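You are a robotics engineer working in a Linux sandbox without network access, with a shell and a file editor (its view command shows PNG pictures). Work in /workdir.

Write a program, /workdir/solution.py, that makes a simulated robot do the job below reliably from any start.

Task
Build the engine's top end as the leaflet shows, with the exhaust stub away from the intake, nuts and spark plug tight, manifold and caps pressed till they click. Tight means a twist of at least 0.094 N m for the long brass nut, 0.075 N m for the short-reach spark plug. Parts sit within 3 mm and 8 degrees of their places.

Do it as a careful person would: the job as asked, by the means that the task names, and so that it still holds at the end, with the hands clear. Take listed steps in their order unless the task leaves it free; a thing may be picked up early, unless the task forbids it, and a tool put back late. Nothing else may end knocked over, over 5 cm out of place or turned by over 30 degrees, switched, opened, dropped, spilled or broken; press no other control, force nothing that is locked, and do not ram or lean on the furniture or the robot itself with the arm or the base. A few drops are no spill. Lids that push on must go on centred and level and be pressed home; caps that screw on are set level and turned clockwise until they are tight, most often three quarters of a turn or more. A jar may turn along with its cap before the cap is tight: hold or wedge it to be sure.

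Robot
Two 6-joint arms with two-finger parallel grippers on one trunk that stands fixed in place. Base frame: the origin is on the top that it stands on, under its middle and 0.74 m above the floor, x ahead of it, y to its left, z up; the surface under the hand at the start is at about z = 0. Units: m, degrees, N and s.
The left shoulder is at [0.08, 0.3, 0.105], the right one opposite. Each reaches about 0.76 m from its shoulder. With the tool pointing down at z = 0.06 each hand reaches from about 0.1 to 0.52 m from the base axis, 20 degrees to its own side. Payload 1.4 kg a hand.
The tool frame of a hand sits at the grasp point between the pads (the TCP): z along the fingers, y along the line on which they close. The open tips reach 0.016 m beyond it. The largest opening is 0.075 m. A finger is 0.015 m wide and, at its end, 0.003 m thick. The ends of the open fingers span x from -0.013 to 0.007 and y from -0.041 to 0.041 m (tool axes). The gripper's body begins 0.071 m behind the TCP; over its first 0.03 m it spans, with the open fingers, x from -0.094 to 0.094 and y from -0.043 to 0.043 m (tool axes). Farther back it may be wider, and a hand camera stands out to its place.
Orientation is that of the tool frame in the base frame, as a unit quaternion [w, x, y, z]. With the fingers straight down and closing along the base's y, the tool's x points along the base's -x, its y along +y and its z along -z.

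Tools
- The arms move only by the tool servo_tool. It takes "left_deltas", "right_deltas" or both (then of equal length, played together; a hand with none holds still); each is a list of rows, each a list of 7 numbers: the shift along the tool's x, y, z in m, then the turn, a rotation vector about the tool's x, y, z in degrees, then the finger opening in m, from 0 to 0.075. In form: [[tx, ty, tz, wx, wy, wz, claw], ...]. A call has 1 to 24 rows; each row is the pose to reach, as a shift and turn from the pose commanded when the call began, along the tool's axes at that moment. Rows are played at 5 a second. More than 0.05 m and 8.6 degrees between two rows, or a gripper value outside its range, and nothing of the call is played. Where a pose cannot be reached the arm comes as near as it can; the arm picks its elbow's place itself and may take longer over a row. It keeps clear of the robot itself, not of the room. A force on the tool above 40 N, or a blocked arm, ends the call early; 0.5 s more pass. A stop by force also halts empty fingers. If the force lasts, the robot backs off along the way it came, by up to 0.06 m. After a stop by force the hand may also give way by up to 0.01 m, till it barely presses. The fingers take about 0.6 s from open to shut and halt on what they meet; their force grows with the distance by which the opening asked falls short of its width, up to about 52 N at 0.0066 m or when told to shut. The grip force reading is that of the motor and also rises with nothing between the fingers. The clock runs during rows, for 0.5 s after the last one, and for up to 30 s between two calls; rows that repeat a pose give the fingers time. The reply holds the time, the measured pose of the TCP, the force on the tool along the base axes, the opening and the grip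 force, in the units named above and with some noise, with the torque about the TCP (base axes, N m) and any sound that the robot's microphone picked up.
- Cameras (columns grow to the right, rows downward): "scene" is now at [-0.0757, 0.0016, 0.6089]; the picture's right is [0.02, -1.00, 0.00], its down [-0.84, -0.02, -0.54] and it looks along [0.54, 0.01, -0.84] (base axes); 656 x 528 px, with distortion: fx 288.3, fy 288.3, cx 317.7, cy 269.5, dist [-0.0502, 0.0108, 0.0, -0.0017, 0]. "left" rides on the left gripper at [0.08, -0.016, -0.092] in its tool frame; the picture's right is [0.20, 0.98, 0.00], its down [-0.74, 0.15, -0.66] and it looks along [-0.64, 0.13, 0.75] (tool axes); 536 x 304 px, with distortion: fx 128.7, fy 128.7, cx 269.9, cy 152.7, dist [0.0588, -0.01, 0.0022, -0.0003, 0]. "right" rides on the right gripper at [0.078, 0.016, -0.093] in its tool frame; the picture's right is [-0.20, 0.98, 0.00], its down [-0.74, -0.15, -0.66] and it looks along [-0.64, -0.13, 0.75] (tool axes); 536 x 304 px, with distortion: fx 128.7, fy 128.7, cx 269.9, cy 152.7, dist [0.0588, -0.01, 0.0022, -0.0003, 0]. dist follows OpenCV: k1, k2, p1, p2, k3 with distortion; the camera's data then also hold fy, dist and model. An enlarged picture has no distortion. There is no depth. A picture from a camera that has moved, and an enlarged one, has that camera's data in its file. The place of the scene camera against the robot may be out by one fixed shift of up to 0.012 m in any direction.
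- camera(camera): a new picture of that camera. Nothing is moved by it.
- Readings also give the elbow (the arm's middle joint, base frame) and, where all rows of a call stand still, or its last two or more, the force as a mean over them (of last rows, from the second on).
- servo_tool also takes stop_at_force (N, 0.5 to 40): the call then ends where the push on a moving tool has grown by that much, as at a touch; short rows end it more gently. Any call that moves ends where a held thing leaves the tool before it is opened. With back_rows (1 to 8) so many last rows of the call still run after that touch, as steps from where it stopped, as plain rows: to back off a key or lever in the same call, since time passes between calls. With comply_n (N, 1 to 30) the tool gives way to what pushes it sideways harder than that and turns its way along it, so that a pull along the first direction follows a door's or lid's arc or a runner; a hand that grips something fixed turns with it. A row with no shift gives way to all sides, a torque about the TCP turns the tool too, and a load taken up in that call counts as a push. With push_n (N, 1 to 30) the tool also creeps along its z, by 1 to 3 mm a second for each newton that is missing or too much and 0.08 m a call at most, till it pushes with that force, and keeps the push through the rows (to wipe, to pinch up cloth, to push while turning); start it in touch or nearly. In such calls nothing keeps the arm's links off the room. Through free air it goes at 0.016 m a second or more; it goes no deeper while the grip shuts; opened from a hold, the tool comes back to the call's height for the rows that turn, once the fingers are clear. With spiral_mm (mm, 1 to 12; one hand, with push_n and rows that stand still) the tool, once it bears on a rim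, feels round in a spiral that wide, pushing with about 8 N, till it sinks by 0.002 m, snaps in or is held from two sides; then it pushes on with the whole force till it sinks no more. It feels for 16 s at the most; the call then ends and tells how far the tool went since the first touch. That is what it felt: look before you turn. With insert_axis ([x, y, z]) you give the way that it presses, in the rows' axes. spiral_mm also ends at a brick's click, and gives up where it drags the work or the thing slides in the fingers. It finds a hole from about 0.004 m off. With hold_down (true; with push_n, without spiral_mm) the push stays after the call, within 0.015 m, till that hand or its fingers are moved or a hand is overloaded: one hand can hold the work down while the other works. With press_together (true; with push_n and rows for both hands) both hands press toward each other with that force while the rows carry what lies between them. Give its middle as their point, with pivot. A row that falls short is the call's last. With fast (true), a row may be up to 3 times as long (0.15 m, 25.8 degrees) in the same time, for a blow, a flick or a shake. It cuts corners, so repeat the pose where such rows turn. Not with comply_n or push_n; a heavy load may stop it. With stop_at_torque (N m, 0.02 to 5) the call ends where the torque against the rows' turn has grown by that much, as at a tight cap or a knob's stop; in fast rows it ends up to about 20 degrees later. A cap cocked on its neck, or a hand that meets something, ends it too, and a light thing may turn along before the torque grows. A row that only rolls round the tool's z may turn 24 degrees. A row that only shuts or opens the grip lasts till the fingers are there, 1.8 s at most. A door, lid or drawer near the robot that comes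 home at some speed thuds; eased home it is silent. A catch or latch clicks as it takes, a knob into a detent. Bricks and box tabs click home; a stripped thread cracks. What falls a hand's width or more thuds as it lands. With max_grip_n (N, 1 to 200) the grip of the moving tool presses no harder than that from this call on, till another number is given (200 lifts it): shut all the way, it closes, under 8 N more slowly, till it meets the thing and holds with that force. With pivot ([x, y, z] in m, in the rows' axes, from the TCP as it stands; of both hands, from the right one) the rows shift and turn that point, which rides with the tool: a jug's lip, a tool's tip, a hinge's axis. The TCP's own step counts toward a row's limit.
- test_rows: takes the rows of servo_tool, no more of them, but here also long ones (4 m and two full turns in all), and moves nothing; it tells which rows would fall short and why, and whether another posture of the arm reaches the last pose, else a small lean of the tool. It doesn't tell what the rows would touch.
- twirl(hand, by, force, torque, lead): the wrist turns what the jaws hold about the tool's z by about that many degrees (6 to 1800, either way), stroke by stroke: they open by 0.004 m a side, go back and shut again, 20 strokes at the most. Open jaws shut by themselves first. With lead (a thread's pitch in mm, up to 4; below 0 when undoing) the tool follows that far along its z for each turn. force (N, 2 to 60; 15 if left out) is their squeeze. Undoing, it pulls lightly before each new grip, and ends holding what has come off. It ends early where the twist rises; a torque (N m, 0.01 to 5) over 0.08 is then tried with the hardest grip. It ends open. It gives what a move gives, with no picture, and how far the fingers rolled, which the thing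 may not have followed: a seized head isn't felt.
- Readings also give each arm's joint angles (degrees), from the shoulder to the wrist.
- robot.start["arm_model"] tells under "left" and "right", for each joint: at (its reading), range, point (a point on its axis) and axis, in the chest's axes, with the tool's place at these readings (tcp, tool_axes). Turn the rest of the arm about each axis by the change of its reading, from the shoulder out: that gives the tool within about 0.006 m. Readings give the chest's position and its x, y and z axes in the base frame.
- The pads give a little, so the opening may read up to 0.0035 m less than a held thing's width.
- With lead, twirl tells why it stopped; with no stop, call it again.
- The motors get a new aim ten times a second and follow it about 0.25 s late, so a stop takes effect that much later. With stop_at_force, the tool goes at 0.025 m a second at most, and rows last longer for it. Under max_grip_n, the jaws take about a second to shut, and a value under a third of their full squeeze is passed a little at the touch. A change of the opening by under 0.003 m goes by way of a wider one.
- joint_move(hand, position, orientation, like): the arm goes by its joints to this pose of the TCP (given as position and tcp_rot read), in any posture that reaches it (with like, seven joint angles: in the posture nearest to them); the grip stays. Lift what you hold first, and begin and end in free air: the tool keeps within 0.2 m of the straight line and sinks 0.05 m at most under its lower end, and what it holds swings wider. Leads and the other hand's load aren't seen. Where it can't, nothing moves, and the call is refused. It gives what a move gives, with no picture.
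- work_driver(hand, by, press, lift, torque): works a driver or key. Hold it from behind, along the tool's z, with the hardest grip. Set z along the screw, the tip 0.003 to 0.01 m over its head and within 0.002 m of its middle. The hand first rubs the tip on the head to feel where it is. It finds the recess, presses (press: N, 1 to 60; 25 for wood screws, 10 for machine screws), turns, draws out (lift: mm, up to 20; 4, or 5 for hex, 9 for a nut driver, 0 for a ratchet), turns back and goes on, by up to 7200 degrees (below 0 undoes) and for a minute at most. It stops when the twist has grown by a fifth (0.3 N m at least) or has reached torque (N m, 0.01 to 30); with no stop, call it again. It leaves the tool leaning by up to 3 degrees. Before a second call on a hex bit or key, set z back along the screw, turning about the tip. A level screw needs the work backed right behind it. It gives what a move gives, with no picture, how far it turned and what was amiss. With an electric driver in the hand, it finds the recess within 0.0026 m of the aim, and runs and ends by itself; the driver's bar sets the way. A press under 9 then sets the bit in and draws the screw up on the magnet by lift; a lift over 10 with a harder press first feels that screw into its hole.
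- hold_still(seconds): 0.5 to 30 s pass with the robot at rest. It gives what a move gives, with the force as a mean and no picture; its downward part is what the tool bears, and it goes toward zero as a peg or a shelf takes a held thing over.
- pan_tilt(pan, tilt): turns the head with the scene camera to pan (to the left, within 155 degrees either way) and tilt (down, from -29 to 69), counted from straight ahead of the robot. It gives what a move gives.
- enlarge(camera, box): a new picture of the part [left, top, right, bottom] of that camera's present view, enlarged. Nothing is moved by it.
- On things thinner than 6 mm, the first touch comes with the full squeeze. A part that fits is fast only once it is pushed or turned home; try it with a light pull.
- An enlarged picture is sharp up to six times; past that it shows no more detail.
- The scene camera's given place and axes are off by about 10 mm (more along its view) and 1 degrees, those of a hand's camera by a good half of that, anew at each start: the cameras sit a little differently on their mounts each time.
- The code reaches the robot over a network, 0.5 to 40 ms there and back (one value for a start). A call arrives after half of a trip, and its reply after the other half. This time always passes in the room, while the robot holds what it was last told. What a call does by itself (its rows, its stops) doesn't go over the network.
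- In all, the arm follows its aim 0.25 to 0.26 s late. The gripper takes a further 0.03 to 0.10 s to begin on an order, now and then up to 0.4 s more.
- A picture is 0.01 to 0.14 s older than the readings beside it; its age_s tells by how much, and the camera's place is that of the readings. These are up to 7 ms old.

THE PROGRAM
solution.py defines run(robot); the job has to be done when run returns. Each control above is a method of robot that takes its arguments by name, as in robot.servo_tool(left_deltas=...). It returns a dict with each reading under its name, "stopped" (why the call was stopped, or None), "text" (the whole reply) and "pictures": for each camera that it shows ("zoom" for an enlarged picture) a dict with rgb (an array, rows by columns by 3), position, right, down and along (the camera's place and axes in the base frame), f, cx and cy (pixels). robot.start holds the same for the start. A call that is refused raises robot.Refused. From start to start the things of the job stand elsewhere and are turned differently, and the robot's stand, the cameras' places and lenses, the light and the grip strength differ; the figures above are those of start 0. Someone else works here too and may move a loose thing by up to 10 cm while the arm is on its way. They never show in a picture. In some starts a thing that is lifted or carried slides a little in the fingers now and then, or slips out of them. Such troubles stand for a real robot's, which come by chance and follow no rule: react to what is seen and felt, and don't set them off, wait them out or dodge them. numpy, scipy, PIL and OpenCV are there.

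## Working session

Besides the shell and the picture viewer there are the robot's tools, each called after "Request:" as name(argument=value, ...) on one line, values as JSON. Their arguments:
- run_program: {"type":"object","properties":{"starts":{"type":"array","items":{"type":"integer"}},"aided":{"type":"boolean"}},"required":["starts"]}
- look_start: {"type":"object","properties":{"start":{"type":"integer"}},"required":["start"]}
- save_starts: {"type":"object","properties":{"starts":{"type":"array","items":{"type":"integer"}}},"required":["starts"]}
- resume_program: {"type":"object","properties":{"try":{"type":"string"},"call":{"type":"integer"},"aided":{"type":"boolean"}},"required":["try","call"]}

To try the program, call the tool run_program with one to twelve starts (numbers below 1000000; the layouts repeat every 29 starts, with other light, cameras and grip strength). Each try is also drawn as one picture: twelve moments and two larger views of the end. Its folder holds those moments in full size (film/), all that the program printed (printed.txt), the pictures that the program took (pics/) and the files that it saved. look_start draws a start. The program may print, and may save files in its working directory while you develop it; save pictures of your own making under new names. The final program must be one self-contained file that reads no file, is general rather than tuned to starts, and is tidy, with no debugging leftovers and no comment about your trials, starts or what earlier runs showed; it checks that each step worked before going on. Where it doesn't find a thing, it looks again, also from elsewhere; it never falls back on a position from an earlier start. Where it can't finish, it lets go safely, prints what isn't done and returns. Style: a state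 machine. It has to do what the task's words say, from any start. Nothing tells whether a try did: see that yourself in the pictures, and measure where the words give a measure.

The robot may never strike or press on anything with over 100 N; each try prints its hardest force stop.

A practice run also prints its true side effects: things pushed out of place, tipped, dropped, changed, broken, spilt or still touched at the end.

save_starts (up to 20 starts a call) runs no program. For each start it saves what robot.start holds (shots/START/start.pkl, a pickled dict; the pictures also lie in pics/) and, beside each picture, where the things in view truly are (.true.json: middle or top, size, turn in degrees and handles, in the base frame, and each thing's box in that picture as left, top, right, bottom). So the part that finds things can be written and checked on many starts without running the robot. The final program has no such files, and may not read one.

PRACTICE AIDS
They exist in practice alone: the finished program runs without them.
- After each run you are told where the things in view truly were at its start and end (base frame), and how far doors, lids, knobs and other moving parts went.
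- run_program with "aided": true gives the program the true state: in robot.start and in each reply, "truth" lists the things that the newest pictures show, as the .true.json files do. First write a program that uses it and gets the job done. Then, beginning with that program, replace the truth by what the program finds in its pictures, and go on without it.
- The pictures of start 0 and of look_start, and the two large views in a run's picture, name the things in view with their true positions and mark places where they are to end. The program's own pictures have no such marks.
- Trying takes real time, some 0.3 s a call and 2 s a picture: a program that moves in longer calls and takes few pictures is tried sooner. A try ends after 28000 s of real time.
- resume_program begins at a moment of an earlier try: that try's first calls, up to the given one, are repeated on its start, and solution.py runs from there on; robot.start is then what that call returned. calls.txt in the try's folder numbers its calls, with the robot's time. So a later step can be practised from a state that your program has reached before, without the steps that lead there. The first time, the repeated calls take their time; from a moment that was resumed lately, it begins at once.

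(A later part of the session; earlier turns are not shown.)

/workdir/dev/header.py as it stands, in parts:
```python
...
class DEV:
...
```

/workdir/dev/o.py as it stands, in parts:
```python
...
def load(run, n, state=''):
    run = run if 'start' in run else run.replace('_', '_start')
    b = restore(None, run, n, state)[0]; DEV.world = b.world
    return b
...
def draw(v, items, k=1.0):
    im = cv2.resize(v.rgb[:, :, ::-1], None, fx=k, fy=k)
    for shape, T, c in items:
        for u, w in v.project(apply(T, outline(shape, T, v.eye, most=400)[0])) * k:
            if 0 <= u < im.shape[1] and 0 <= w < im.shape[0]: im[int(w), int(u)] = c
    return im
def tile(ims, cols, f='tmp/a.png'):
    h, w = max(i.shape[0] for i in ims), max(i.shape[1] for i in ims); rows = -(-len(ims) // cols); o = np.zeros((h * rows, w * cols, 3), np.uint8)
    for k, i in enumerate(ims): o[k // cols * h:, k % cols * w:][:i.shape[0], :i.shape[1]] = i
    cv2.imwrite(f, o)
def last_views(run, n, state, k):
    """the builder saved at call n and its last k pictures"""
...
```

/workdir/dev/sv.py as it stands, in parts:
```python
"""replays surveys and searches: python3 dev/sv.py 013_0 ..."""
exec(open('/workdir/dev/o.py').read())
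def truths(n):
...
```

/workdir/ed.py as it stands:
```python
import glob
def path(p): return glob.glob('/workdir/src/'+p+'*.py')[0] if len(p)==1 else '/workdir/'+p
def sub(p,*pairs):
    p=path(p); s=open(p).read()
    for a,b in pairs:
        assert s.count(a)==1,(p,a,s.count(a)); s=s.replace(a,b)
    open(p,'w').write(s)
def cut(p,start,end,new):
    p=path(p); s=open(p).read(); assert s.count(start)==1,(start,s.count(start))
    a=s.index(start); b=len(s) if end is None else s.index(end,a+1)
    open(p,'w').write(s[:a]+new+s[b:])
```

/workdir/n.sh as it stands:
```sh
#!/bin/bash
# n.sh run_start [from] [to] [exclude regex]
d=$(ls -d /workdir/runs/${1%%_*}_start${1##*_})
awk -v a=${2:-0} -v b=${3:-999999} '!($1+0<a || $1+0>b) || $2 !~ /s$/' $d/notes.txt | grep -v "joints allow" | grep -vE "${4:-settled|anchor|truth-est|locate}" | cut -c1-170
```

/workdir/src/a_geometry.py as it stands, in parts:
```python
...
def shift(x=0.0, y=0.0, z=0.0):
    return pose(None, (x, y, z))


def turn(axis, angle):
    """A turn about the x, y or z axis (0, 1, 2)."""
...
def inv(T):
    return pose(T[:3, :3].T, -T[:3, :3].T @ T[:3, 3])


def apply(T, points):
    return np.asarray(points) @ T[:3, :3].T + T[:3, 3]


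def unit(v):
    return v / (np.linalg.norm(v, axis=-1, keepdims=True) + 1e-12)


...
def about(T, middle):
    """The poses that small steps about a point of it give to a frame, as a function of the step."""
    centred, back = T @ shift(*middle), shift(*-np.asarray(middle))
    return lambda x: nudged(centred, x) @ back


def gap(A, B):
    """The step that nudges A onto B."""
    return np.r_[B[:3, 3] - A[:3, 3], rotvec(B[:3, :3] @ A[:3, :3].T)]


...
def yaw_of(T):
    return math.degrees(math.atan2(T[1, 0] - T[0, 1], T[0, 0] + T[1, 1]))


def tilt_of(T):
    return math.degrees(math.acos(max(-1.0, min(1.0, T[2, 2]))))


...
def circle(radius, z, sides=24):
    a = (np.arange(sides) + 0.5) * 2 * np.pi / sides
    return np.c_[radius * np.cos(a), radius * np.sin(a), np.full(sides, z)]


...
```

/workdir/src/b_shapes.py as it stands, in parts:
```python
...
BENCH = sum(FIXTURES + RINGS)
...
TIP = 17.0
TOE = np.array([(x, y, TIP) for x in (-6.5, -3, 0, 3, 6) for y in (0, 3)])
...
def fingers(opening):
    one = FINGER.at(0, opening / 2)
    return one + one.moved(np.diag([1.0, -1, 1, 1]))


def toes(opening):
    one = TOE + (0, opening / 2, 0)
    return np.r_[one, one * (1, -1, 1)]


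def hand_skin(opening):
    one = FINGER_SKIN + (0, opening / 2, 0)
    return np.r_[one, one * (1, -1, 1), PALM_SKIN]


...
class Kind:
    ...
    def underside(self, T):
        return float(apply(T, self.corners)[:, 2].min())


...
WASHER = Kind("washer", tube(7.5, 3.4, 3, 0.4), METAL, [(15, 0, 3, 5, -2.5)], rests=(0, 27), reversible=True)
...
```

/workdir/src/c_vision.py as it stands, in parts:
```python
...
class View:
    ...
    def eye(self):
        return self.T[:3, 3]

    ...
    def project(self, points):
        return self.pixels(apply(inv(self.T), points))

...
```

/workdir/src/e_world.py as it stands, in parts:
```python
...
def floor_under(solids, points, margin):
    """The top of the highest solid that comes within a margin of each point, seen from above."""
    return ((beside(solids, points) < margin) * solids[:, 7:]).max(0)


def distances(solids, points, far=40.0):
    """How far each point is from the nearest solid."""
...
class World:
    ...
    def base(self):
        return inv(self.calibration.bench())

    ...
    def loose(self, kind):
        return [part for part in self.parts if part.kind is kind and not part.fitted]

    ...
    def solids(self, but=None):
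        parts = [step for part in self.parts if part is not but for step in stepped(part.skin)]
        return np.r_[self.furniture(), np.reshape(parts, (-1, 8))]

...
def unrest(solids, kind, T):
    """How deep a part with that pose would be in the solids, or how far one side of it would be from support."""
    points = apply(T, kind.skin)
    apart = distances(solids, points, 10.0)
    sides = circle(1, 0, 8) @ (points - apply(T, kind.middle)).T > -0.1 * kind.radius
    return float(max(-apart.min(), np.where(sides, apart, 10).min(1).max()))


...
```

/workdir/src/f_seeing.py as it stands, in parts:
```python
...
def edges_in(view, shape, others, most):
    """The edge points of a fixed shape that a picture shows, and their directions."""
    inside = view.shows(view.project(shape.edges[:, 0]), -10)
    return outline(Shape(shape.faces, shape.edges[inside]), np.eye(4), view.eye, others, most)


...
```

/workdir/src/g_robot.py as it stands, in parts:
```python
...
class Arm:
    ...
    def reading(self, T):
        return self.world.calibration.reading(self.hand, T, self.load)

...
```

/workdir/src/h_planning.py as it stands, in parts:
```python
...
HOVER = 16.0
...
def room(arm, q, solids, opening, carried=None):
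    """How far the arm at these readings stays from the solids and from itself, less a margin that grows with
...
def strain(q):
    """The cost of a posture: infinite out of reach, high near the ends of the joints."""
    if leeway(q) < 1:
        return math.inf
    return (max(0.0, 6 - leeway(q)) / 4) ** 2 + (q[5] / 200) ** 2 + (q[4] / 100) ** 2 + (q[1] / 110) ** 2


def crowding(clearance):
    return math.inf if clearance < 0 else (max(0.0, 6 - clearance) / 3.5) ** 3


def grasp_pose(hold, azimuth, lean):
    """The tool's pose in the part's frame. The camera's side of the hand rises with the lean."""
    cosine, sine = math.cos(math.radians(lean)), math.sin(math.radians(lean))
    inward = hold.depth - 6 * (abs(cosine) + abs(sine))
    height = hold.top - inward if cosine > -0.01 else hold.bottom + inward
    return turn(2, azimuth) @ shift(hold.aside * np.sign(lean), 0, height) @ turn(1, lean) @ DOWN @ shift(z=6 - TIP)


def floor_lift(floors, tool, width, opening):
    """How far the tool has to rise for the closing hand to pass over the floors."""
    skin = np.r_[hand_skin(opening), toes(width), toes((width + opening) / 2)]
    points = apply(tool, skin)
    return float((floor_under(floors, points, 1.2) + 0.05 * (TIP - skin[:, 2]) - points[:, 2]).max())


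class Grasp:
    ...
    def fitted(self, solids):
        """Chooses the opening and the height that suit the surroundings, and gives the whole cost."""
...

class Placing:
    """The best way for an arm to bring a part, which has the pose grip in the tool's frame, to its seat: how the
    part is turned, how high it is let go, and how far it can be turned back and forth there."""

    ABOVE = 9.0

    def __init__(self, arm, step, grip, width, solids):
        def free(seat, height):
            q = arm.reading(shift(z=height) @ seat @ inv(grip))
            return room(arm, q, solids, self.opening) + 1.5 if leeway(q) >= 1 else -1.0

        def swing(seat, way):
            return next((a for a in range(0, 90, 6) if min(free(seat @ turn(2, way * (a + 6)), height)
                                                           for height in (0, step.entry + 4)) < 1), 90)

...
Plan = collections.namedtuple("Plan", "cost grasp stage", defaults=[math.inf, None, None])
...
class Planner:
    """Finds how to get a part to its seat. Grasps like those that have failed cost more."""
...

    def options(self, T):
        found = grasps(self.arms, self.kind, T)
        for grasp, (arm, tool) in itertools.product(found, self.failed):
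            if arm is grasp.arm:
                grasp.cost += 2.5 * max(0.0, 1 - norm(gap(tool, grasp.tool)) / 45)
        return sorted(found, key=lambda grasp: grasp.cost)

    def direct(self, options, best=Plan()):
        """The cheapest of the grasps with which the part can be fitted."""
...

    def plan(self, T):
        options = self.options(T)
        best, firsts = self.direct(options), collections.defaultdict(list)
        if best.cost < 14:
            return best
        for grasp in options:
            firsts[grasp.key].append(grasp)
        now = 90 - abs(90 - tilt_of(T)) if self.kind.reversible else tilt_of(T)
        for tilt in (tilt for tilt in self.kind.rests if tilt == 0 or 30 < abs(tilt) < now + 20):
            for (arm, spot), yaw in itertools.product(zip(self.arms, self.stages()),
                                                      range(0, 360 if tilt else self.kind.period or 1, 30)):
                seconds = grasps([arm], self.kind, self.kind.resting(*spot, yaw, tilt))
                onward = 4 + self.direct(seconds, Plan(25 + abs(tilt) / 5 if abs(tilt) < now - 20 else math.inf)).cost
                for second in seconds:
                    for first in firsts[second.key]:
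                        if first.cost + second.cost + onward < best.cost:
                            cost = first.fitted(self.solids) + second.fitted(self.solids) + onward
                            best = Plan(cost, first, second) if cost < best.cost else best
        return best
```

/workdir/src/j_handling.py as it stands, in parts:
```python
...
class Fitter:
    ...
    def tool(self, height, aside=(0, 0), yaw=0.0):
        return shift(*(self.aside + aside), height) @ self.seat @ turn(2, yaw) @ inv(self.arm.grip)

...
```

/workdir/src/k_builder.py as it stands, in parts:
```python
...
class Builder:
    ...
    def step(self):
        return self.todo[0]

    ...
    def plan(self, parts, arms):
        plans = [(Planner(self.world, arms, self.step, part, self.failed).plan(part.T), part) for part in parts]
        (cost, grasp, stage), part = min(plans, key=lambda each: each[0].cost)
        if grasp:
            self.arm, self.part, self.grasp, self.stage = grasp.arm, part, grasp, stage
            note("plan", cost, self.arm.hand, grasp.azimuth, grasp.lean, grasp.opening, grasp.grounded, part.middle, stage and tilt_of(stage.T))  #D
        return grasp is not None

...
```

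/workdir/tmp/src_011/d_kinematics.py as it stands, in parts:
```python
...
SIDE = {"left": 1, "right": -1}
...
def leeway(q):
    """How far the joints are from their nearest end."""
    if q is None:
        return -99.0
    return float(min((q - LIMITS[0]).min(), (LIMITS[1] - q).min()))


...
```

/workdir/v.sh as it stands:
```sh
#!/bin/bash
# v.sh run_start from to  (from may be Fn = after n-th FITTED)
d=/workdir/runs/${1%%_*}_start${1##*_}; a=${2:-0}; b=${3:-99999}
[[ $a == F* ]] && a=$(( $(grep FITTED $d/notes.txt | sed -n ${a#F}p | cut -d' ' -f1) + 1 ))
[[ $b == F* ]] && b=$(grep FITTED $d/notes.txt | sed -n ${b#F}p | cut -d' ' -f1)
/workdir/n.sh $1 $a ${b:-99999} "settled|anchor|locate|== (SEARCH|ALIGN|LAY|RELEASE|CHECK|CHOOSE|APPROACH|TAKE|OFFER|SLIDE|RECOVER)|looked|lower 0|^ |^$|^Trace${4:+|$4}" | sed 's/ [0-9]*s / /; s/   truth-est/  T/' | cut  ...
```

```bash
cd /workdir && ./v.sh 015_1 160 190 "press|found|stub|check" | cut -c1-120; echo; ./v.sh 015_2 264 290 "press|found|stub|check" | cut -c1-120; echo; ./v.sh 015_0 338 394 "press|found|stub|check|placing" | cut -c1-120
```

```text
164   T [0.61 0.47 0.25] z [84.0 85.0] tilt 0 yaw -90.00
164 FITTED base gasket
164 plan 6.75 left 180 0 72 False [118.0 -106.9 28.0] 0.00
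167 refind cylinder 0.86 [-0.18 0.19 -0.70] z -0.73 tilt 0.03 unrest 0.73
167   T [-3.94 -6.23 0.69] z [0.00 56.0] tilt 0 yaw 57.00
167 plan 6.76 left 180 0 72 False [117.8 -106.8 27.3] 0.00
171 closed 57.80 [0.09 -1.55 0.88 -0.46 -0.14 -0.03]
173 == SET_DOWN cylinder
178 plan 2.39 left 180 -35 72 False [0.87 450.3 30.2] None
180 refind cylinder 0.87 [-0.25 3.22 -2.25] z -0.26 tilt 0.22 unrest 0.26
180   T [-3.09 -6.37 0.07] z [0.00 56.0] tilt 0 yaw 59.00
180 plan 2.37 left 180 -35 72 False [0.62 453.5 27.9] None
184 closed 57.60 [-0.91 -0.44 -0.85 0.15 0.11 -0.19]
186 placing 1.33 90.00 0 (0, 0)

267   T [-0.57 -0.02 0.22] z [141.0 142.0] tilt 0 yaw 90.00
267 FITTED head gasket
267 plan 5.47 left 0 5 72 True [137.6 13.2 11.9] 0.00
269 refind head 0.78 [-1.03 -0.98 -0.23] z -0.22 tilt 0.04 unrest 0.22
269   T [-0.07 1.23 0.36] z [0.00 24.0] tilt 0 yaw 7.00
269 plan 5.47 left 0 5 72 True [136.6 12.2 11.7] 0.00
274 closed 57.70 [0.04 0.99 -0.43 0.09 -0.03 -0.05]
276 == SET_DOWN head
281 plan 1.14 left 0 -25 72 True [14.9 434.0 12.2] None
283 refind head 0.74 [-0.30 2.02 -0.61] z -0.42 tilt 0.17 unrest 0.42
283   T [-1.36 -0.69 0.47] z [0.00 24.0] tilt 0 yaw 60.00
283 plan 1.16 left 0 -25 72 True [14.6 436.0 11.6] None
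287 closed 57.70 [-1.19 -1.35 0.11 -0.20 0.19 0.07]
289 placing 0.62 -90.00 0 (0, 0)
TimeoutError: dev limit

341   T [0.30 0.76 -0.19] z [166.0 169.0] tilt 0 yaw -31.00
341 FITTED washer
341 plan 4.99 left 165 20 29 True [23.8 317.5 13.2] None
343 refind washer 0.86 [0.28 -0.41 0.10] z 8.31 tilt 31.96 unrest 0.48
343   T [-1.31 -0.64 0.72] z [9.00 18.0] tilt 27 yaw -89.00
343 plan 8.41 left 165 20 20.50 True [24.1 317.1 13.3] None
348 SETBACK a finger landed on something
350 plan 6.32 left 0 -20 29 True [19.0 154.0 10.5] None
352 refind washer 0.48 [1.08 0.03 -0.24] z 8.77 tilt 0.04 unrest 0.23
352   T [-1.35 -0.53 0.78] z [9.00 12.0] tilt 0 yaw -91.00
352 plan 7.97 left 0 -15 29 True [20.1 154.0 10.3] None
355 SETBACK a finger landed on something
357 plan 9.52 left 0 -50 29 True [20.1 154.0 10.3] None
359 refind washer 0.56 [-0.24 -0.19 0.29] z 9.06 tilt 0.05 unrest 0.07
359   T [-1.11 -0.34 0.49] z [9.00 12.0] tilt 0 yaw -91.00
359 plan 9.39 left 0 -50 29 True [19.9 153.8 10.6] None
364 closed 0.00 [-1.18 1.18 -0.02 -0.08 0.28 -0.04]
364 SETBACK the fingers missed the part
366 plan 10.78 left 165 20 20.50 True [24.1 317.1 13.3] None
368 refind washer 0.84 [0.14 0.25 -0.18] z 7.85 tilt 35.01 unrest 0.93
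368   T [-1.50 -0.86 0.91] z [9.00 18.0] tilt 27 yaw -89.00
368 plan 10.77 left 0 -15 29 True [19.9 153.8 10.6] None
370 refind washer 0.53 [-13.0 0.10 0.06] z 9.11 tilt 0.08 unrest 0.12
370   T [-0.13 0.59 0.43] z [9.00 12.0] tilt 0 yaw -83.00
370 plan 3.55 left 315 -20 29 True [6.85 153.9 10.6] None
372 refind washer 0.46 [-0.03 -0.05 0.04] z 9.16 tilt 0.07 unrest 0.16
372   T [-0.12 0.65 0.39] z [9.00 12.0] tilt 0 yaw -83.00
372 plan 3.47 left 315 -20 29 True [6.82 153.8 10.7] None
377 closed 13.70 [-1.36 0.35 0.14 0.08 0.04 -0.02]
384 inspect 0.58 [0.54 0.41 0.54] [1.45 0.04 -0.99 -0.63 0.91 0.23]
384   T [0.47 -0.20 -0.08] z [186.0 189.0] tilt 1 yaw -82.00
387 == ENTER washer
388 peck [0.09 1.38 5.33 0.45 0.18 0.19] sunk 6.67
389 released [0.15 1.42 0.64 0.46 0.18 0.18]
394   T [-0.68 0.53 -0.15] z [166.0 169.0] tilt 0 yaw -97.00
394 FITTED washer
394 == PEER washer
```

```bash
cd /workdir && ./n.sh 015_0 343 364 "anchor|==|truth|plan|refind" | cut -c1-100; cat > tmp/t.py <<'E'
exec(open('/workdir/dev/o.py').read())
ims=[]
for n,m in ((343,348),(352,355),(359,364)):
    b,vs=last_views('015_0',n,'TAKE',1); g=b.grasp; v=vs[0]; b2=load('015_0',m,'RECOVER')
    print('tool',g.tool[:3,3],'y',g.tool[:3,1].round(2),'z',g.tool[:3,2],'gap',gap(g.tool,b2.arm.tool)[:3],'toes',apply(g.tool,toes(g.opening)).min(0),apply(g.tool,toes(g.opening)).max(0))
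    im=draw(v,[(BENCH,np.eye(4),(0,255,0)),(WASHER.shape,g.T,(0,0,255)),(fingers(g.opening),b2.arm.tool,(255,0,0))],4)
    for u,w in v.project(edges_in(v,BENCH,[],3000)[0])*4+1.5: cv2.circle(im,(int(u),int(w)),1,(0,255,0),-1)
    ims.append(cv2.getRectSubPix(im,(380,380),tuple(map(float,4*v.project(g.T[:3,3])))))
tile(ims,3)
E
python3 tmp/t.py
```

```text
346 512s settled 3 [0.97 -0.53 0.59] trim [2.22 -1.28 0.89]
348 514s SETBACK a finger landed on something
353 524s settled 1 [0.74 0.03 -0.89] trim [0.00 0.00 0.00]
355 526s SETBACK a finger landed on something
361 538s settled 2 [0.34 0.19 -0.96] trim [0.70 0.24 -0.64]
364 540s closed 0.00 [-1.18 1.18 -0.02 -0.08 0.28 -0.04]
364 540s SETBACK the fingers missed the part
tool [ 17.7 315.   28.7] y [0.  1.  0.2] z [ 0.2  0.2 -1. ] gap [ 2.6 -1.1  5.1] toes [ 14.9 304.4   9. ] [ 27.4 331.   15.6]
tool [ 19.8 154.   27. ] y [-0.  1.  0.] z [ 0.3  0.  -1. ] gap [0.2 0.3 5.1] toes [ 18.2 136.5   9. ] [ 30.6 171.6  12.2]
tool [ 13.9 153.9  24.5] y [ 0.  1. -0.] z [ 0.8 -0.  -0.6] gap [-1.2  1.2 -0. ] toes [ 22.7 136.    9. ] [ 31.5 171.2  18.6]
```

View /workdir/tmp/a.png

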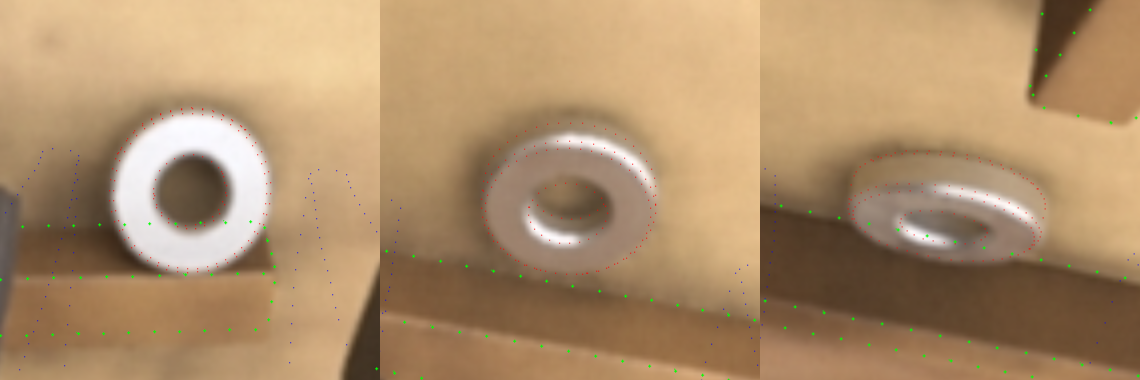

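```bash
cd /workdir && cat > dev/why.py <<'E'
exec(open('/workdir/dev/o.py').read())
for a in sys.argv[1:]:
    run,n,st=a.split(':'); b=load(run,int(n),st); W=b.world
    for p in W.loose(b.step.kind)[:2]:
        P=Planner(W,b.rig.arms,b.step,p,[]); o=P.options(p.T); t=time.time(); c,g,s=P.plan(p.T); t=time.time()-t
        ok=[g for g in o[::max(1,len(o)//150)] if g.fitted(P.solids)<1e9]
        print(a,p.kind.name,'%.2f'%p.score,p.middle,'tilt %.0f yaw %.0f under %.1f unrest %.1f'%(tilt_of(p.T),yaw_of(p.T),p.kind.underside(p.T),unrest(P.solids,p.kind,p.T)),'opts',len(o),'ok',len(ok),'leans',sorted({abs(g.lean) for g in ok})[:3],'=> %.1f'%c,g and (g.arm.hand,g.lean,round(g.opening-g.width,1),'%.1f'%g.whole_cost),s and ('%.0f'%tilt_of(s.T),s.T[:2,3],'%.1f'%s.whole_cost),'%.1fs'%t)
E
python3 dev/why.py 015_1:208:PEER 015_1:211:PEER 015_4:304:PEER 015_9:256:PEER 015_16:583:PEER 015_0:394:PEER; ./v.sh 015_10 84 121 "found|stub|placing" | cut -c1-110; ./v.sh 015_16 255 287 "found|stub|placing" | cut -c1-120;  ./v.sh 015_16 330 500 "found|stub|placing" | cut -c1-110 | head -14
```

```text
015_1:208:PEER head gasket 0.81 [-24.8 273.1  18.1] tilt 10 yaw 82 under 10.6 unrest 1.4 opts 36 ok 0 leans [] => inf None None 1.0s
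015_1:211:PEER head gasket 0.84 [-24.1 274.   17.6] tilt 11 yaw 82 under 10.0 unrest 1.9 opts 36 ok 0 leans [] => inf None None 1.0s
015_4:304:PEER dowel 0.60 [-112.2 -355.5    4.4] tilt 90 yaw 4 under -0.5 unrest 0.5 opts 176 ok 0 leans [] => inf None None 9.5s
015_9:256:PEER dowel 0.67 [  46.4 -351.9   18.5] tilt 0 yaw -1 under 9.0 unrest 0.0 opts 352 ok 0 leans [] => inf None None 4.6s
015_16:583:PEER spark plug 0.53 [ -7.4 104.1  12.3] tilt 80 yaw 153 under -1.0 unrest 1.1 opts 63 ok 0 leans [] => inf None None 3.7s
015_0:394:PEER washer 0.84 [ 24.2 317.3  13.1] tilt 35 yaw -163 under 7.9 unrest 0.9 opts 180 ok 0 leans [] => inf None None 2.0s
85 refind reed valve 0.74 [0.15 -0.40 -0.05] z -0.13 tilt 179.81 unrest 0.13
85   T [-0.71 0.33 0.95] z [0.00 35.0] tilt 180 yaw -99.00
85 plan 19.36 right 0 130 46 False [-44.2 -133.3 17.4] 112.00
90 closed 30.30 [-0.33 1.10 0.38 0.24 -0.08 0.11]
92 == SET_DOWN reed valve
97 plan 7.82 right 345 65 35 True [-192.9 -60.7 17.3] None
99 refind reed valve 0.62 [-5.79 4.49 -1.37] z -0.79 tilt 111.45 unrest 0.80
99   T [-1.06 -1.52 0.43] z [-11.0 44.0] tilt 112 yaw -30.00
99 plan 7.77 right 165 65 35 True [-198.7 -56.2 15.9] None
104 closed 30.30 [1.22 0.87 1.65 -0.12 -0.27 -0.11]
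104 SETBACK the fingers missed the part
106 plan 10.09 right 165 65 35 True [-198.7 -56.2 15.9] None
108 refind reed valve 0.62 [-4.89 1.20 -0.26] z -1.08 tilt 111.05 unrest 1.08
108   T [-1.18 -0.71 0.69] z [-11.0 44.0] tilt 112 yaw -35.00
108 plan 9.78 right 165 65 35 True [-203.6 -55.0 15.7] None
112 closed 30.30 [0.83 0.23 1.60 -0.08 -0.11 -0.01]
112 SETBACK the fingers missed the part
114 plan 12.07 right 165 65 35 True [-203.6 -55.0 15.7] None
116 refind reed valve 0.56 [-4.44 0.93 -0.25] z -1.33 tilt 110.77 unrest 1.34
116   T [0.25 -1.64 0.95] z [-8.00 40.0] tilt 112 yaw -59.00
116 plan 11.31 right 165 65 35 True [-208.0 -54.1 15.4] None
120 closed 30.30 [0.80 -0.25 1.18 -0.04 -0.00 -0.17]
120 SETBACK the fingers missed the part
258 lower 2 [-0.12 -1.60 14.3 -0.41 0.13 -0.16]
259 lower 4 [0.12 -1.67 14.3 -0.18 -0.06 0.04]
259 released [0.12 -1.67 14.3 -0.18 -0.06 0.04]
264 check base gasket 0.63 [0.68 0.65 0.63] [0.86 -1.65 14.5 -0.47 -0.56 -0.45] home 0.51
264   T [-0.26 0.83 0.16] z [98.0 99.0] tilt 0 yaw -90.00
264 == REGRIP base gasket
269 lower 2 [-0.16 -2.81 13.9 -0.40 0.18 0.15]
270 lower 4 [0.24 -2.46 13.9 -0.28 0.37 0.14]
270 released [0.24 -2.46 13.9 -0.28 0.37 0.14]
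275 check base gasket 0.62 [0.66 0.64 0.62] [1.41 -0.91 14.5 -1.35 0.49 -0.31] home 0.49
275   T [0.19 1.09 0.09] z [97.0 100.0] tilt 1 yaw -90.00
275 == REGRIP base gasket
279 lower 2 [0.89 -0.89 12.7 -0.25 0.21 0.16]
280 lower 4 [1.64 -0.09 13.3 -0.30 0.05 0.12]
280 released [1.64 -0.09 13.3 -0.30 0.05 0.12]
285 check base gasket 0.61 [0.68 0.64 0.61] [1.12 -1.20 14.6 -1.31 0.32 -0.62] home 0.49
285   T [-0.51 1.39 -0.02] z [97.0 100.0] tilt 1 yaw -90.00
285 == REGRIP base gasket
TimeoutError: dev limit
333 check base gasket 0.66 [0.77 0.64 0.57] [-0.01 -0.64 0.42 -1.07 -0.62 -0.52] home 0.66
333   T [-0.33 0.86 0.18] z [84.0 85.0] tilt 0 yaw -90.00
333 FITTED base gasket
333 plan 6.31 right 0 10 72 False [144.4 37.3 28.0] 0.00
336 refind cylinder 0.90 [-0.07 0.69 0.60] z 0.55 tilt 0.06 unrest 0.59
336   T [2.24 -6.34 -0.52] z [0.00 56.0] tilt 0 yaw 109.00
336 plan 6.32 right 0 10 72 False [144.4 38.0 28.6] 0.00
341 closed 57.80 [-0.34 0.87 1.96 0.01 0.30 -0.08]
343 == SET_DOWN cylinder
349 plan 1.59 left 180 -30 72 False [-181.7 60.0 30.1] None
352 refind cylinder 0.82 [-0.25 4.69 -2.15] z -0.42 tilt 179.59 unrest 0.42
352   T [-0.57 8.08 0.19] z [0.00 56.0] tilt 0 yaw -90.00
352 plan 50.80 right 0 135 72 False [-181.9 64.7 27.9] 90.00
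355 refind cylinder 0.88 [0.05 -0.33 0.90] z 0.59 tilt 179.69 unrest 0.74
```

```bash
cd /workdir && cat > tmp/e.py <<'E'
from ed import *
cut('h','def crowding(clearance):','def grasp_pose','''def crowding(clearance):
    """The cost of having only that much room."""
    if clearance < -1:
        return math.inf
    return (max(0.0, 6 - clearance) / 3.2) ** 3 + 3 * max(0.0, 2.2 - clearance) ** 2


def bite(points):
    """How far the deepest of some points in the tool's frame lies within the outline of the pads."""
    x, _, z = points.T
    return float(np.min([TIP - 0.5 - z, 5.5 - x, (x + 20.3 - 0.9 * z) / 1.345], 0).max(initial=-99))


''')
cut('h','def floor_lift(','class Placing:','''VARIANTS = sorted((a + b + c, spare, shallow, slide) for (spare, a), (shallow, b), (slide, c) in itertools.product(
    ((14, 0), (9, 0.6), (5.5, 2), (4, 5)), ((0, 0), (4, 1.5), (7, 3)), ((0, 0), (1, 0.4), (-1, 0.4), (2, 1), (-2, 1))))


class Grasp:
    """One way to take a part that has the pose T, or to set it down so. The fingers turn a part that lies askew."""

    def __init__(self, arm, kind, T, hold, azimuth, lean, skew=0.0):
        self.arm, self.kind, self.T, self.hold, self.azimuth, self.lean = arm, kind, T, hold, azimuth, lean
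        self.key = arm.hand, hold, azimuth % kind.period if kind.period else 0, lean
        self.tool = T @ grasp_pose(hold, azimuth, lean)
        cornered = kind.period == 60 and azimuth % 60 != 0
        self.width = hold.width * (1.15 if cornered else 1)
        self.span = (self.width + 11 * math.sin(math.radians(abs(skew)))) / math.cos(math.radians(skew))
        self.opening, self.grounded, self.snug, self.whole_cost = self.width + 14, False, False, None
        slant = 180 - tilt_of(self.tool)
        self.cost = math.inf
        if slant < 62 and abs(self.tool[2, 1]) < 0.54:
            self.cost = (slant / 35) ** 2 + (4 * self.tool[2, 1]) ** 2 + kind.holds.index(hold) + 3 * cornered
            across = -SIDE[arm.hand] * (self.tool[1, 3] - arm.world.base[1, 3])
            self.cost += strain(arm.reading(self.tool)) + (max(0.0, across - 80) / 40) ** 2 + abs(skew) / 4
        if self.cost < math.inf and leeway(arm.reading(self.over(HOVER))) < 0.5:
            self.cost = math.inf

    def over(self, margin):
        """The tool's pose, raised till the fingertips are that far above the part."""
        top = apply(self.T, self.kind.corners)[:, 2].max()
        return shift(z=top + margin - apply(self.tool, TOE)[:, 2].min()) @ self.tool

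    def fitted(self, solids):
        """Chooses the opening, the height and the spot on the part that suit the surroundings. Gives the whole cost."""
        if self.whole_cost is None:
            self.whole_cost = math.inf
            breadth = solids[:, 4:6].max(1) if self.kind.height < 2 else solids[:, 4:6].min(1)
            below = (breadth + solids[:, 6] > 16) & (solids[:, 7] < max(18, self.kind.underside(self.T) + 1.5))
            if self.cost < math.inf and self._room(shift(z=9) @ self.tool, self.span, solids[below], solids[~below]) > -4:
                self._vary(solids[below], solids[~below])
        return self.whole_cost

    def _room(self, tool, opening, floors, walls):
        q, lens = self.arm.reading(tool), apply(tool @ self.arm.mount, [(0, 0, -12)])
        return min(room(self.arm, q, walls, opening), distances(floors, lens)[0] - 21) if leeway(q) >= 0.5 else -99

    def _vary(self, floors, walls):
        plain, hold, thickness, tries = self.tool, self.hold, self.kind.height, 5
        flat = 30 if hold.width > 50 else 0
        band = np.array(list(itertools.product(np.linspace(-flat, flat, 1 + flat), [self.width / 2],
                                               np.linspace(hold.bottom, hold.top, 9))))
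        bands = [apply(self.T @ turn(2, self.azimuth), band * (1, side, 1)) for side in (1, -1)]
        for price, spare, shallow, slide in VARIANTS:
            cost, opening = self.cost + price, self.span + spare
            if cost >= self.whole_cost or not tries:
                break
            tool = shift(*slide * (11 if flat else 2.5) * unit(plain[:2, 0])) @ plain
            skin = np.r_[hand_skin(opening), toes(self.width), toes((self.width + opening) / 2)]
            points, margins = apply(tool, skin), 0.05 * (TIP - skin[:, 2])
            lift = float((floor_under(floors, points, 1.2) + margins - points[:, 2]).max())
            tool = shift(z=max(shallow, lift)) @ tool
            depth = min(bite(apply(inv(tool), each)) for each in bands)
            cost += 0.4 * max(0.0, 5 - depth) + 2.5 * max(0.0, min(3.0, 0.4 * thickness) - depth)
            tips = min(distances(walls, apply(tool, skin[skin[:, 2] > 0][:-2 * len(TOE) * 2])).min(),
                       distances(walls, apply(tool, toes(self.width))).min() + 1.5)
            if opening <= 75 and depth > min(2.0, 0.45 * thickness - 1.3) and cost + crowding(tips) < self.whole_cost:
                cost, tries = cost + crowding(min(tips, self._room(tool, opening, floors, walls))), tries - 1
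                if cost < self.whole_cost:
                    under = [floor_under(floors, apply(tool, toes(opening)), margin) for margin in (-3, 3)]
                    self.whole_cost, self.tool, self.opening, self.snug = cost, tool, opening, tips < 2.5
                    self.grounded = lift > shallow - 1.5 and (np.ptp(under) < 1 or thickness < 2)
                    self.why = f"spare {spare} shallow {shallow} slide {slide} lift {lift:.1f} bite {depth:.1f} tips {tips:.1f}"  #D


def leans(kind, hold):
    """The leans at which the pads close on a hold and not on something wider."""
    wider = kind.corners[np.abs(kind.corners[:, 1]) > 0.58 * hold.width]
    return [lean for lean in range(-180, 180, 5) if bite(apply(inv(grasp_pose(hold, 0, lean)), wider)) < -2]


def grasps(arms, kind, T, skew=0.0):
    """The reachable ways to take a part, not yet checked for room."""
    T = about(T, kind.middle)(np.r_[np.zeros(5), skew])
    flipped = about(T, kind.middle)(np.r_[0, 0, 0, 180 * T[:3, 1]])
    poses = [each for each in (T, flipped) if each[2, 2] > -0.5] if kind.reversible else [T]
    found = []
    for P, hold in itertools.product(poses, kind.holds):
        for lean, azimuth in itertools.product(leans(kind, hold), range(0, 360, kind.facets or 15)):
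            _, across, up, _ = (P @ turn(2, azimuth) @ turn(1, lean))[2]
            if up > 0.45 and abs(across) < 0.54:
                found += [Grasp(arm, kind, P, hold, azimuth, lean, skew) for arm in arms]
    return [grasp for grasp in found if grasp.cost < math.inf]


''')
sub('h',('if slant < 62 and abs(self.tool[2, 1]) < 0.54:','if slant < 62:'),
('''    def options(self, T):
        found = grasps(self.arms, self.kind, T)''','''    def options(self, T, skews=(0,)):
        found = [grasp for skew in skews for grasp in grasps(self.arms, self.kind, T, skew)]'''),
('''    def plan(self, T):
        options = self.options(T)
        best, firsts = self.direct(options), collections.defaultdict(list)
        if best.cost < 14:
            return best
        for grasp in options:''','''    def plan(self, T):
        best, round_and_upright = Plan(), not self.kind.facets and abs(T[2, 2]) > 0.8
        for skews in ((0,), (15, -15), (30, -30))[:1 if round_and_upright else 3]:
            if best.cost > 30:
                options = self.options(T, skews)
                best = self.direct(options, best)
                best = self.staged(T, options, best) if best.cost > 11 else best
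        return best

    def staged(self, T, options, best):
        """The cheapest way to set the part down where it can be taken better, if that is cheaper than the best so far."""
        firsts = collections.defaultdict(list)
        for grasp in options:'''),
('''                    for first in firsts[second.key]:
                        if first.cost + second.cost + onward < best.cost:
                            cost = first.fitted(self.solids) + second.fitted(self.solids) + onward''','''                    for first in firsts[second.key]:
                        if all(cost() + second.cost + onward < best.cost
                               for cost in (lambda: first.cost, lambda: first.fitted(self.solids))):
                            cost = first.whole_cost + second.fitted(self.solids) + onward'''),
('+ 1.5 if leeway(q) >= 1 else -1.0','+ 2 if leeway(q) >= 1 else -99.0'),('step.entry + 4)) < 1), 90)','step.entry + 4)) < 1.5), 90)'))
sub('k',('grasp.azimuth, grasp.lean, grasp.opening, grasp.grounded,','grasp.lean, grasp.why, grasp.grounded,'))
sub('dev/why.py',("round(g.opening-g.width,1)","g.why,round(g.span-g.width)"))
E
PYTHONPATH=. python3 tmp/e.py; python3 dev/why.py 015_1:211:PEER 015_4:304:PEER 015_9:256:PEER 015_16:583:PEER 015_0:341:CHOOSE 015_10:97:CHOOSE 015_10:85:TAKE | sed 's/ under.*opts/ opts/'; cat > tmp/t.py <<'E'
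exec(open('/workdir/dev/o.py').read())
DEV.out=lambda s:None
for run in ('015_start0','015_start2','015_start16'):
  seen=set()
  for f in sorted(glob.glob('marks/%s/*_TAKE.pkl'%run)):
    b=load(run,int(os.path.basename(f)[:4]),'TAKE'); p=b.part; o=b.grasp
    if p.kind in seen or run!='015_start2' and p.kind.height>2: continue
    seen.add(p.kind); t=time.time(); c,g,s=Planner(b.world,[b.arm],b.step,p,[]).plan(p.T)
    print(p.kind.name,'%.1f'%c,g.lean,o.lean,g.why,g.grounded,o.grounded,bool(s),'%.1fs'%(time.time()-t))
E
python3 tmp/t.py
```

```text
015_1:211:PEER head gasket 0.84 [-24.1 274.   17.6] tilt 11 yaw 82 opts 36 ok 28 leans [0, 5, 10] => 3.1 ('left', 20, 'spare 14 shallow 0 slide 0 lift 3.4 bite 1.5 tips 14.2', 0, '2.2') None 0.2s
015_4:304:PEER dowel 0.60 [-112.2 -355.5    4.4] tilt 90 yaw 4 opts 286 ok 0 leans [] => inf None None 43.8s
015_9:256:PEER dowel 0.67 [  46.4 -351.9   18.5] tilt 0 yaw -1 opts 352 ok 124 leans [0, 5, 10] => 18.8 ('right', -50, 'spare 5.5 shallow 7 slide 0 lift -8.0 bite 2.1 tips 1.4', 0, '16.1') None 18.6s
015_16:583:PEER spark plug 0.53 [ -7.4 104.1  12.3] tilt 80 yaw 153 opts 112 ok 12 leans [35, 40, 45] => 11.4 ('right', -60, 'spare 9 shallow 0 slide 0 lift 5.0 bite 2.8 tips 30.6', 0, '7.4') None 4.5s
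015_0:341:CHOOSE washer 0.80 [ 23.8 317.5  13.2] tilt 27 yaw -175 opts 343 ok 111 leans [0, 5, 10] => 5.3 ('left', 20, 'spare 14 shallow 0 slide 0 lift 1.9 bite 2.0 tips 3.2', 0, '2.4') None 1.6s
015_0:341:CHOOSE washer 0.67 [ 19.  154.   10.5] tilt 0 yaw -1 opts 464 ok 35 leans [0, 5, 10] => 5.2 ('left', -20, 'spare 14 shallow 0 slide 1 lift 2.0 bite 1.1 tips 3.4', 0, '3.2') None 4.5s
015_10:97:CHOOSE reed valve 0.74 [-192.9  -60.7   17.3] tilt 112 yaw 60 opts 185 ok 102 leans [65, 70, 75] => 9.8 ('left', -100, 'spare 14 shallow 0 slide 0 lift -9.2 bite 5.4 tips 32.1', 0, '1.2') ('54', array([-195. ,  -60.8]), '2.8') 10.2s
015_10:85:TAKE reed valve 0.74 [ -44.2 -133.3   17.4] tilt 180 yaw 53 opts 587 ok 68 leans [130, 135, 140] => 26.1 ('right', 130, 'spare 14 shallow 0 slide 0 lift -0.4 bite 4.0 tips 5.0', 0, '6.5') ('112', array([-195. ,  -43.8]), '2.9') 19.9s
base gasket 3.6 -40 -40 spare 14 shallow 0 slide 0 lift -1.3 bite 3.6 tips 29.7 True True False 0.1s
head gasket 1.5 -20 -20 spare 14 shallow 0 slide 0 lift -3.1 bite 3.9 tips 36.6 False False False 0.1s
dowel 2.9 30 30 spare 14 shallow 0 slide 0 lift -7.4 bite 5.3 tips 29.2 False False False 0.4s
base gasket 1.7 25 25 spare 14 shallow 0 slide 0 lift -0.2 bite 4.6 tips 24.6 True True False 0.1s
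cylinder 2.6 -35 -35 spare 14 shallow 0 slide 0 lift -35.9 bite 10.5 tips 40.0 False False False 0.0s
head gasket 1.5 -20 -20 spare 14 shallow 0 slide 0 lift -3.7 bite 3.9 tips 18.1 False False False 0.1s
head 5.6 5 5 spare 14 shallow 0 slide 0 lift 0.2 bite 5.9 tips 40.0 True True True 0.2s
washer 3.3 -15 -15 spare 14 shallow 0 slide 0 lift -6.2 bite 2.5 tips 4.9 False False False 1.7s
nut 2.5 -25 -25 spare 14 shallow 0 slide 0 lift -5.9 bite 7.2 tips 15.4 False False False 0.4s
spark plug 2.9 -25 -25 spare 14 shallow 0 slide 0 lift -17.3 bite 7.2 tips 22.2 False False False 0.2s
suppressor cap 1.6 -30 -30 spare 14 shallow 0 slide 0 lift -24.3 bite 9.8 tips 36.7 False False False 0.2s
reed valve 0.1 -5 -5 spare 14 shallow 0 slide 0 lift -25.4 bite 5.7 tips 40.0 False False False 0.4s
manifold 0.6 5 5 spare 14 shallow 0 slide 0 lift -22.4 bite 5.5 tips 19.7 False False False 0.4s
red cap 0.3 5 5 spare 14 shallow 0 slide 0 lift -2.8 bite 5.4 tips 40.0 False False False 0.2s
base gasket 3.6 -40 -40 spare 14 shallow 0 slide 0 lift -3.4 bite 3.6 tips 29.5 False False False 0.1s
head gasket 1.4 -20 -20 spare 14 shallow 0 slide 0 lift -3.4 bite 3.9 tips 39.7 False False False 0.0s
```

```bash
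cd /workdir && ls && wc -l src/*.py && cat dev/cfg.py && cat build.py && cat ed.py
```

```text
build.py
dev
ed.py
kin0.py
lt.py
marks
mk.py
mont.py
mp.py
n.sh
pics
runs
shots
sm.sh
solution.py
src
start0
tmp
v.sh
   220 src/a_geometry.py
   235 src/b_shapes.py
   191 src/c_vision.py
   158 src/d_kinematics.py
   149 src/e_world.py
   207 src/f_seeing.py
   249 src/g_robot.py
   310 src/h_planning.py
   153 src/i_surveying.py
   208 src/j_handling.py
   343 src/k_builder.py
  2423 total
def run(robot):
    b = Builder(robot); DEV.limit = 2000; S = STEPS
    b.todo = {0: S[:11] + S[14:], 3: S[16:] + S[:11], 4: S[16:] + S[:7] + [S[10]], 10: S[16:] + S[:6] + S[14:16], 16: S[:6] + S[14:]}.get(DEV.start, S[:7] + [S[10]] + S[14:])
    try:
        b.work(State.WAKE)
    except Exception: note(traceback.format_exc()); print(traceback.format_exc()[-200:])
"""python3 build.py [cfg.py]  -> dev solution.py ;  python3 build.py final -> clean solution.py"""
import glob, sys
body = ''.join(open(f).read() for f in sorted(glob.glob('/workdir/src/*.py')))
if sys.argv[1:2] == ['final']:
    text = ''.join(l for l in body.splitlines(True) if not l.rstrip().endswith('#D'))
else:
    text = open('/workdir/dev/header.py').read() + body + ''.join('\n' + open(f).read() for f in sys.argv[1:])
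compile(text, 'solution.py', 'exec')
open('/workdir/solution.py', 'w').write(text)
print(len(text.splitlines()), 'lines')
import glob
def path(p): return glob.glob('/workdir/src/'+p+'*.py')[0] if len(p)==1 else '/workdir/'+p
def sub(p,*pairs):
    p=path(p); s=open(p).read()
    for a,b in pairs:
        assert s.count(a)==1,(p,a,s.count(a)); s=s.replace(a,b)
    open(p,'w').write(s)
def cut(p,start,end,new):
    p=path(p); s=open(p).read(); assert s.count(start)==1,(start,s.count(start))
    a=s.index(start); b=len(s) if end is None else s.index(end,a+1)
    open(p,'w').write(s[:a]+new+s[b:])
```

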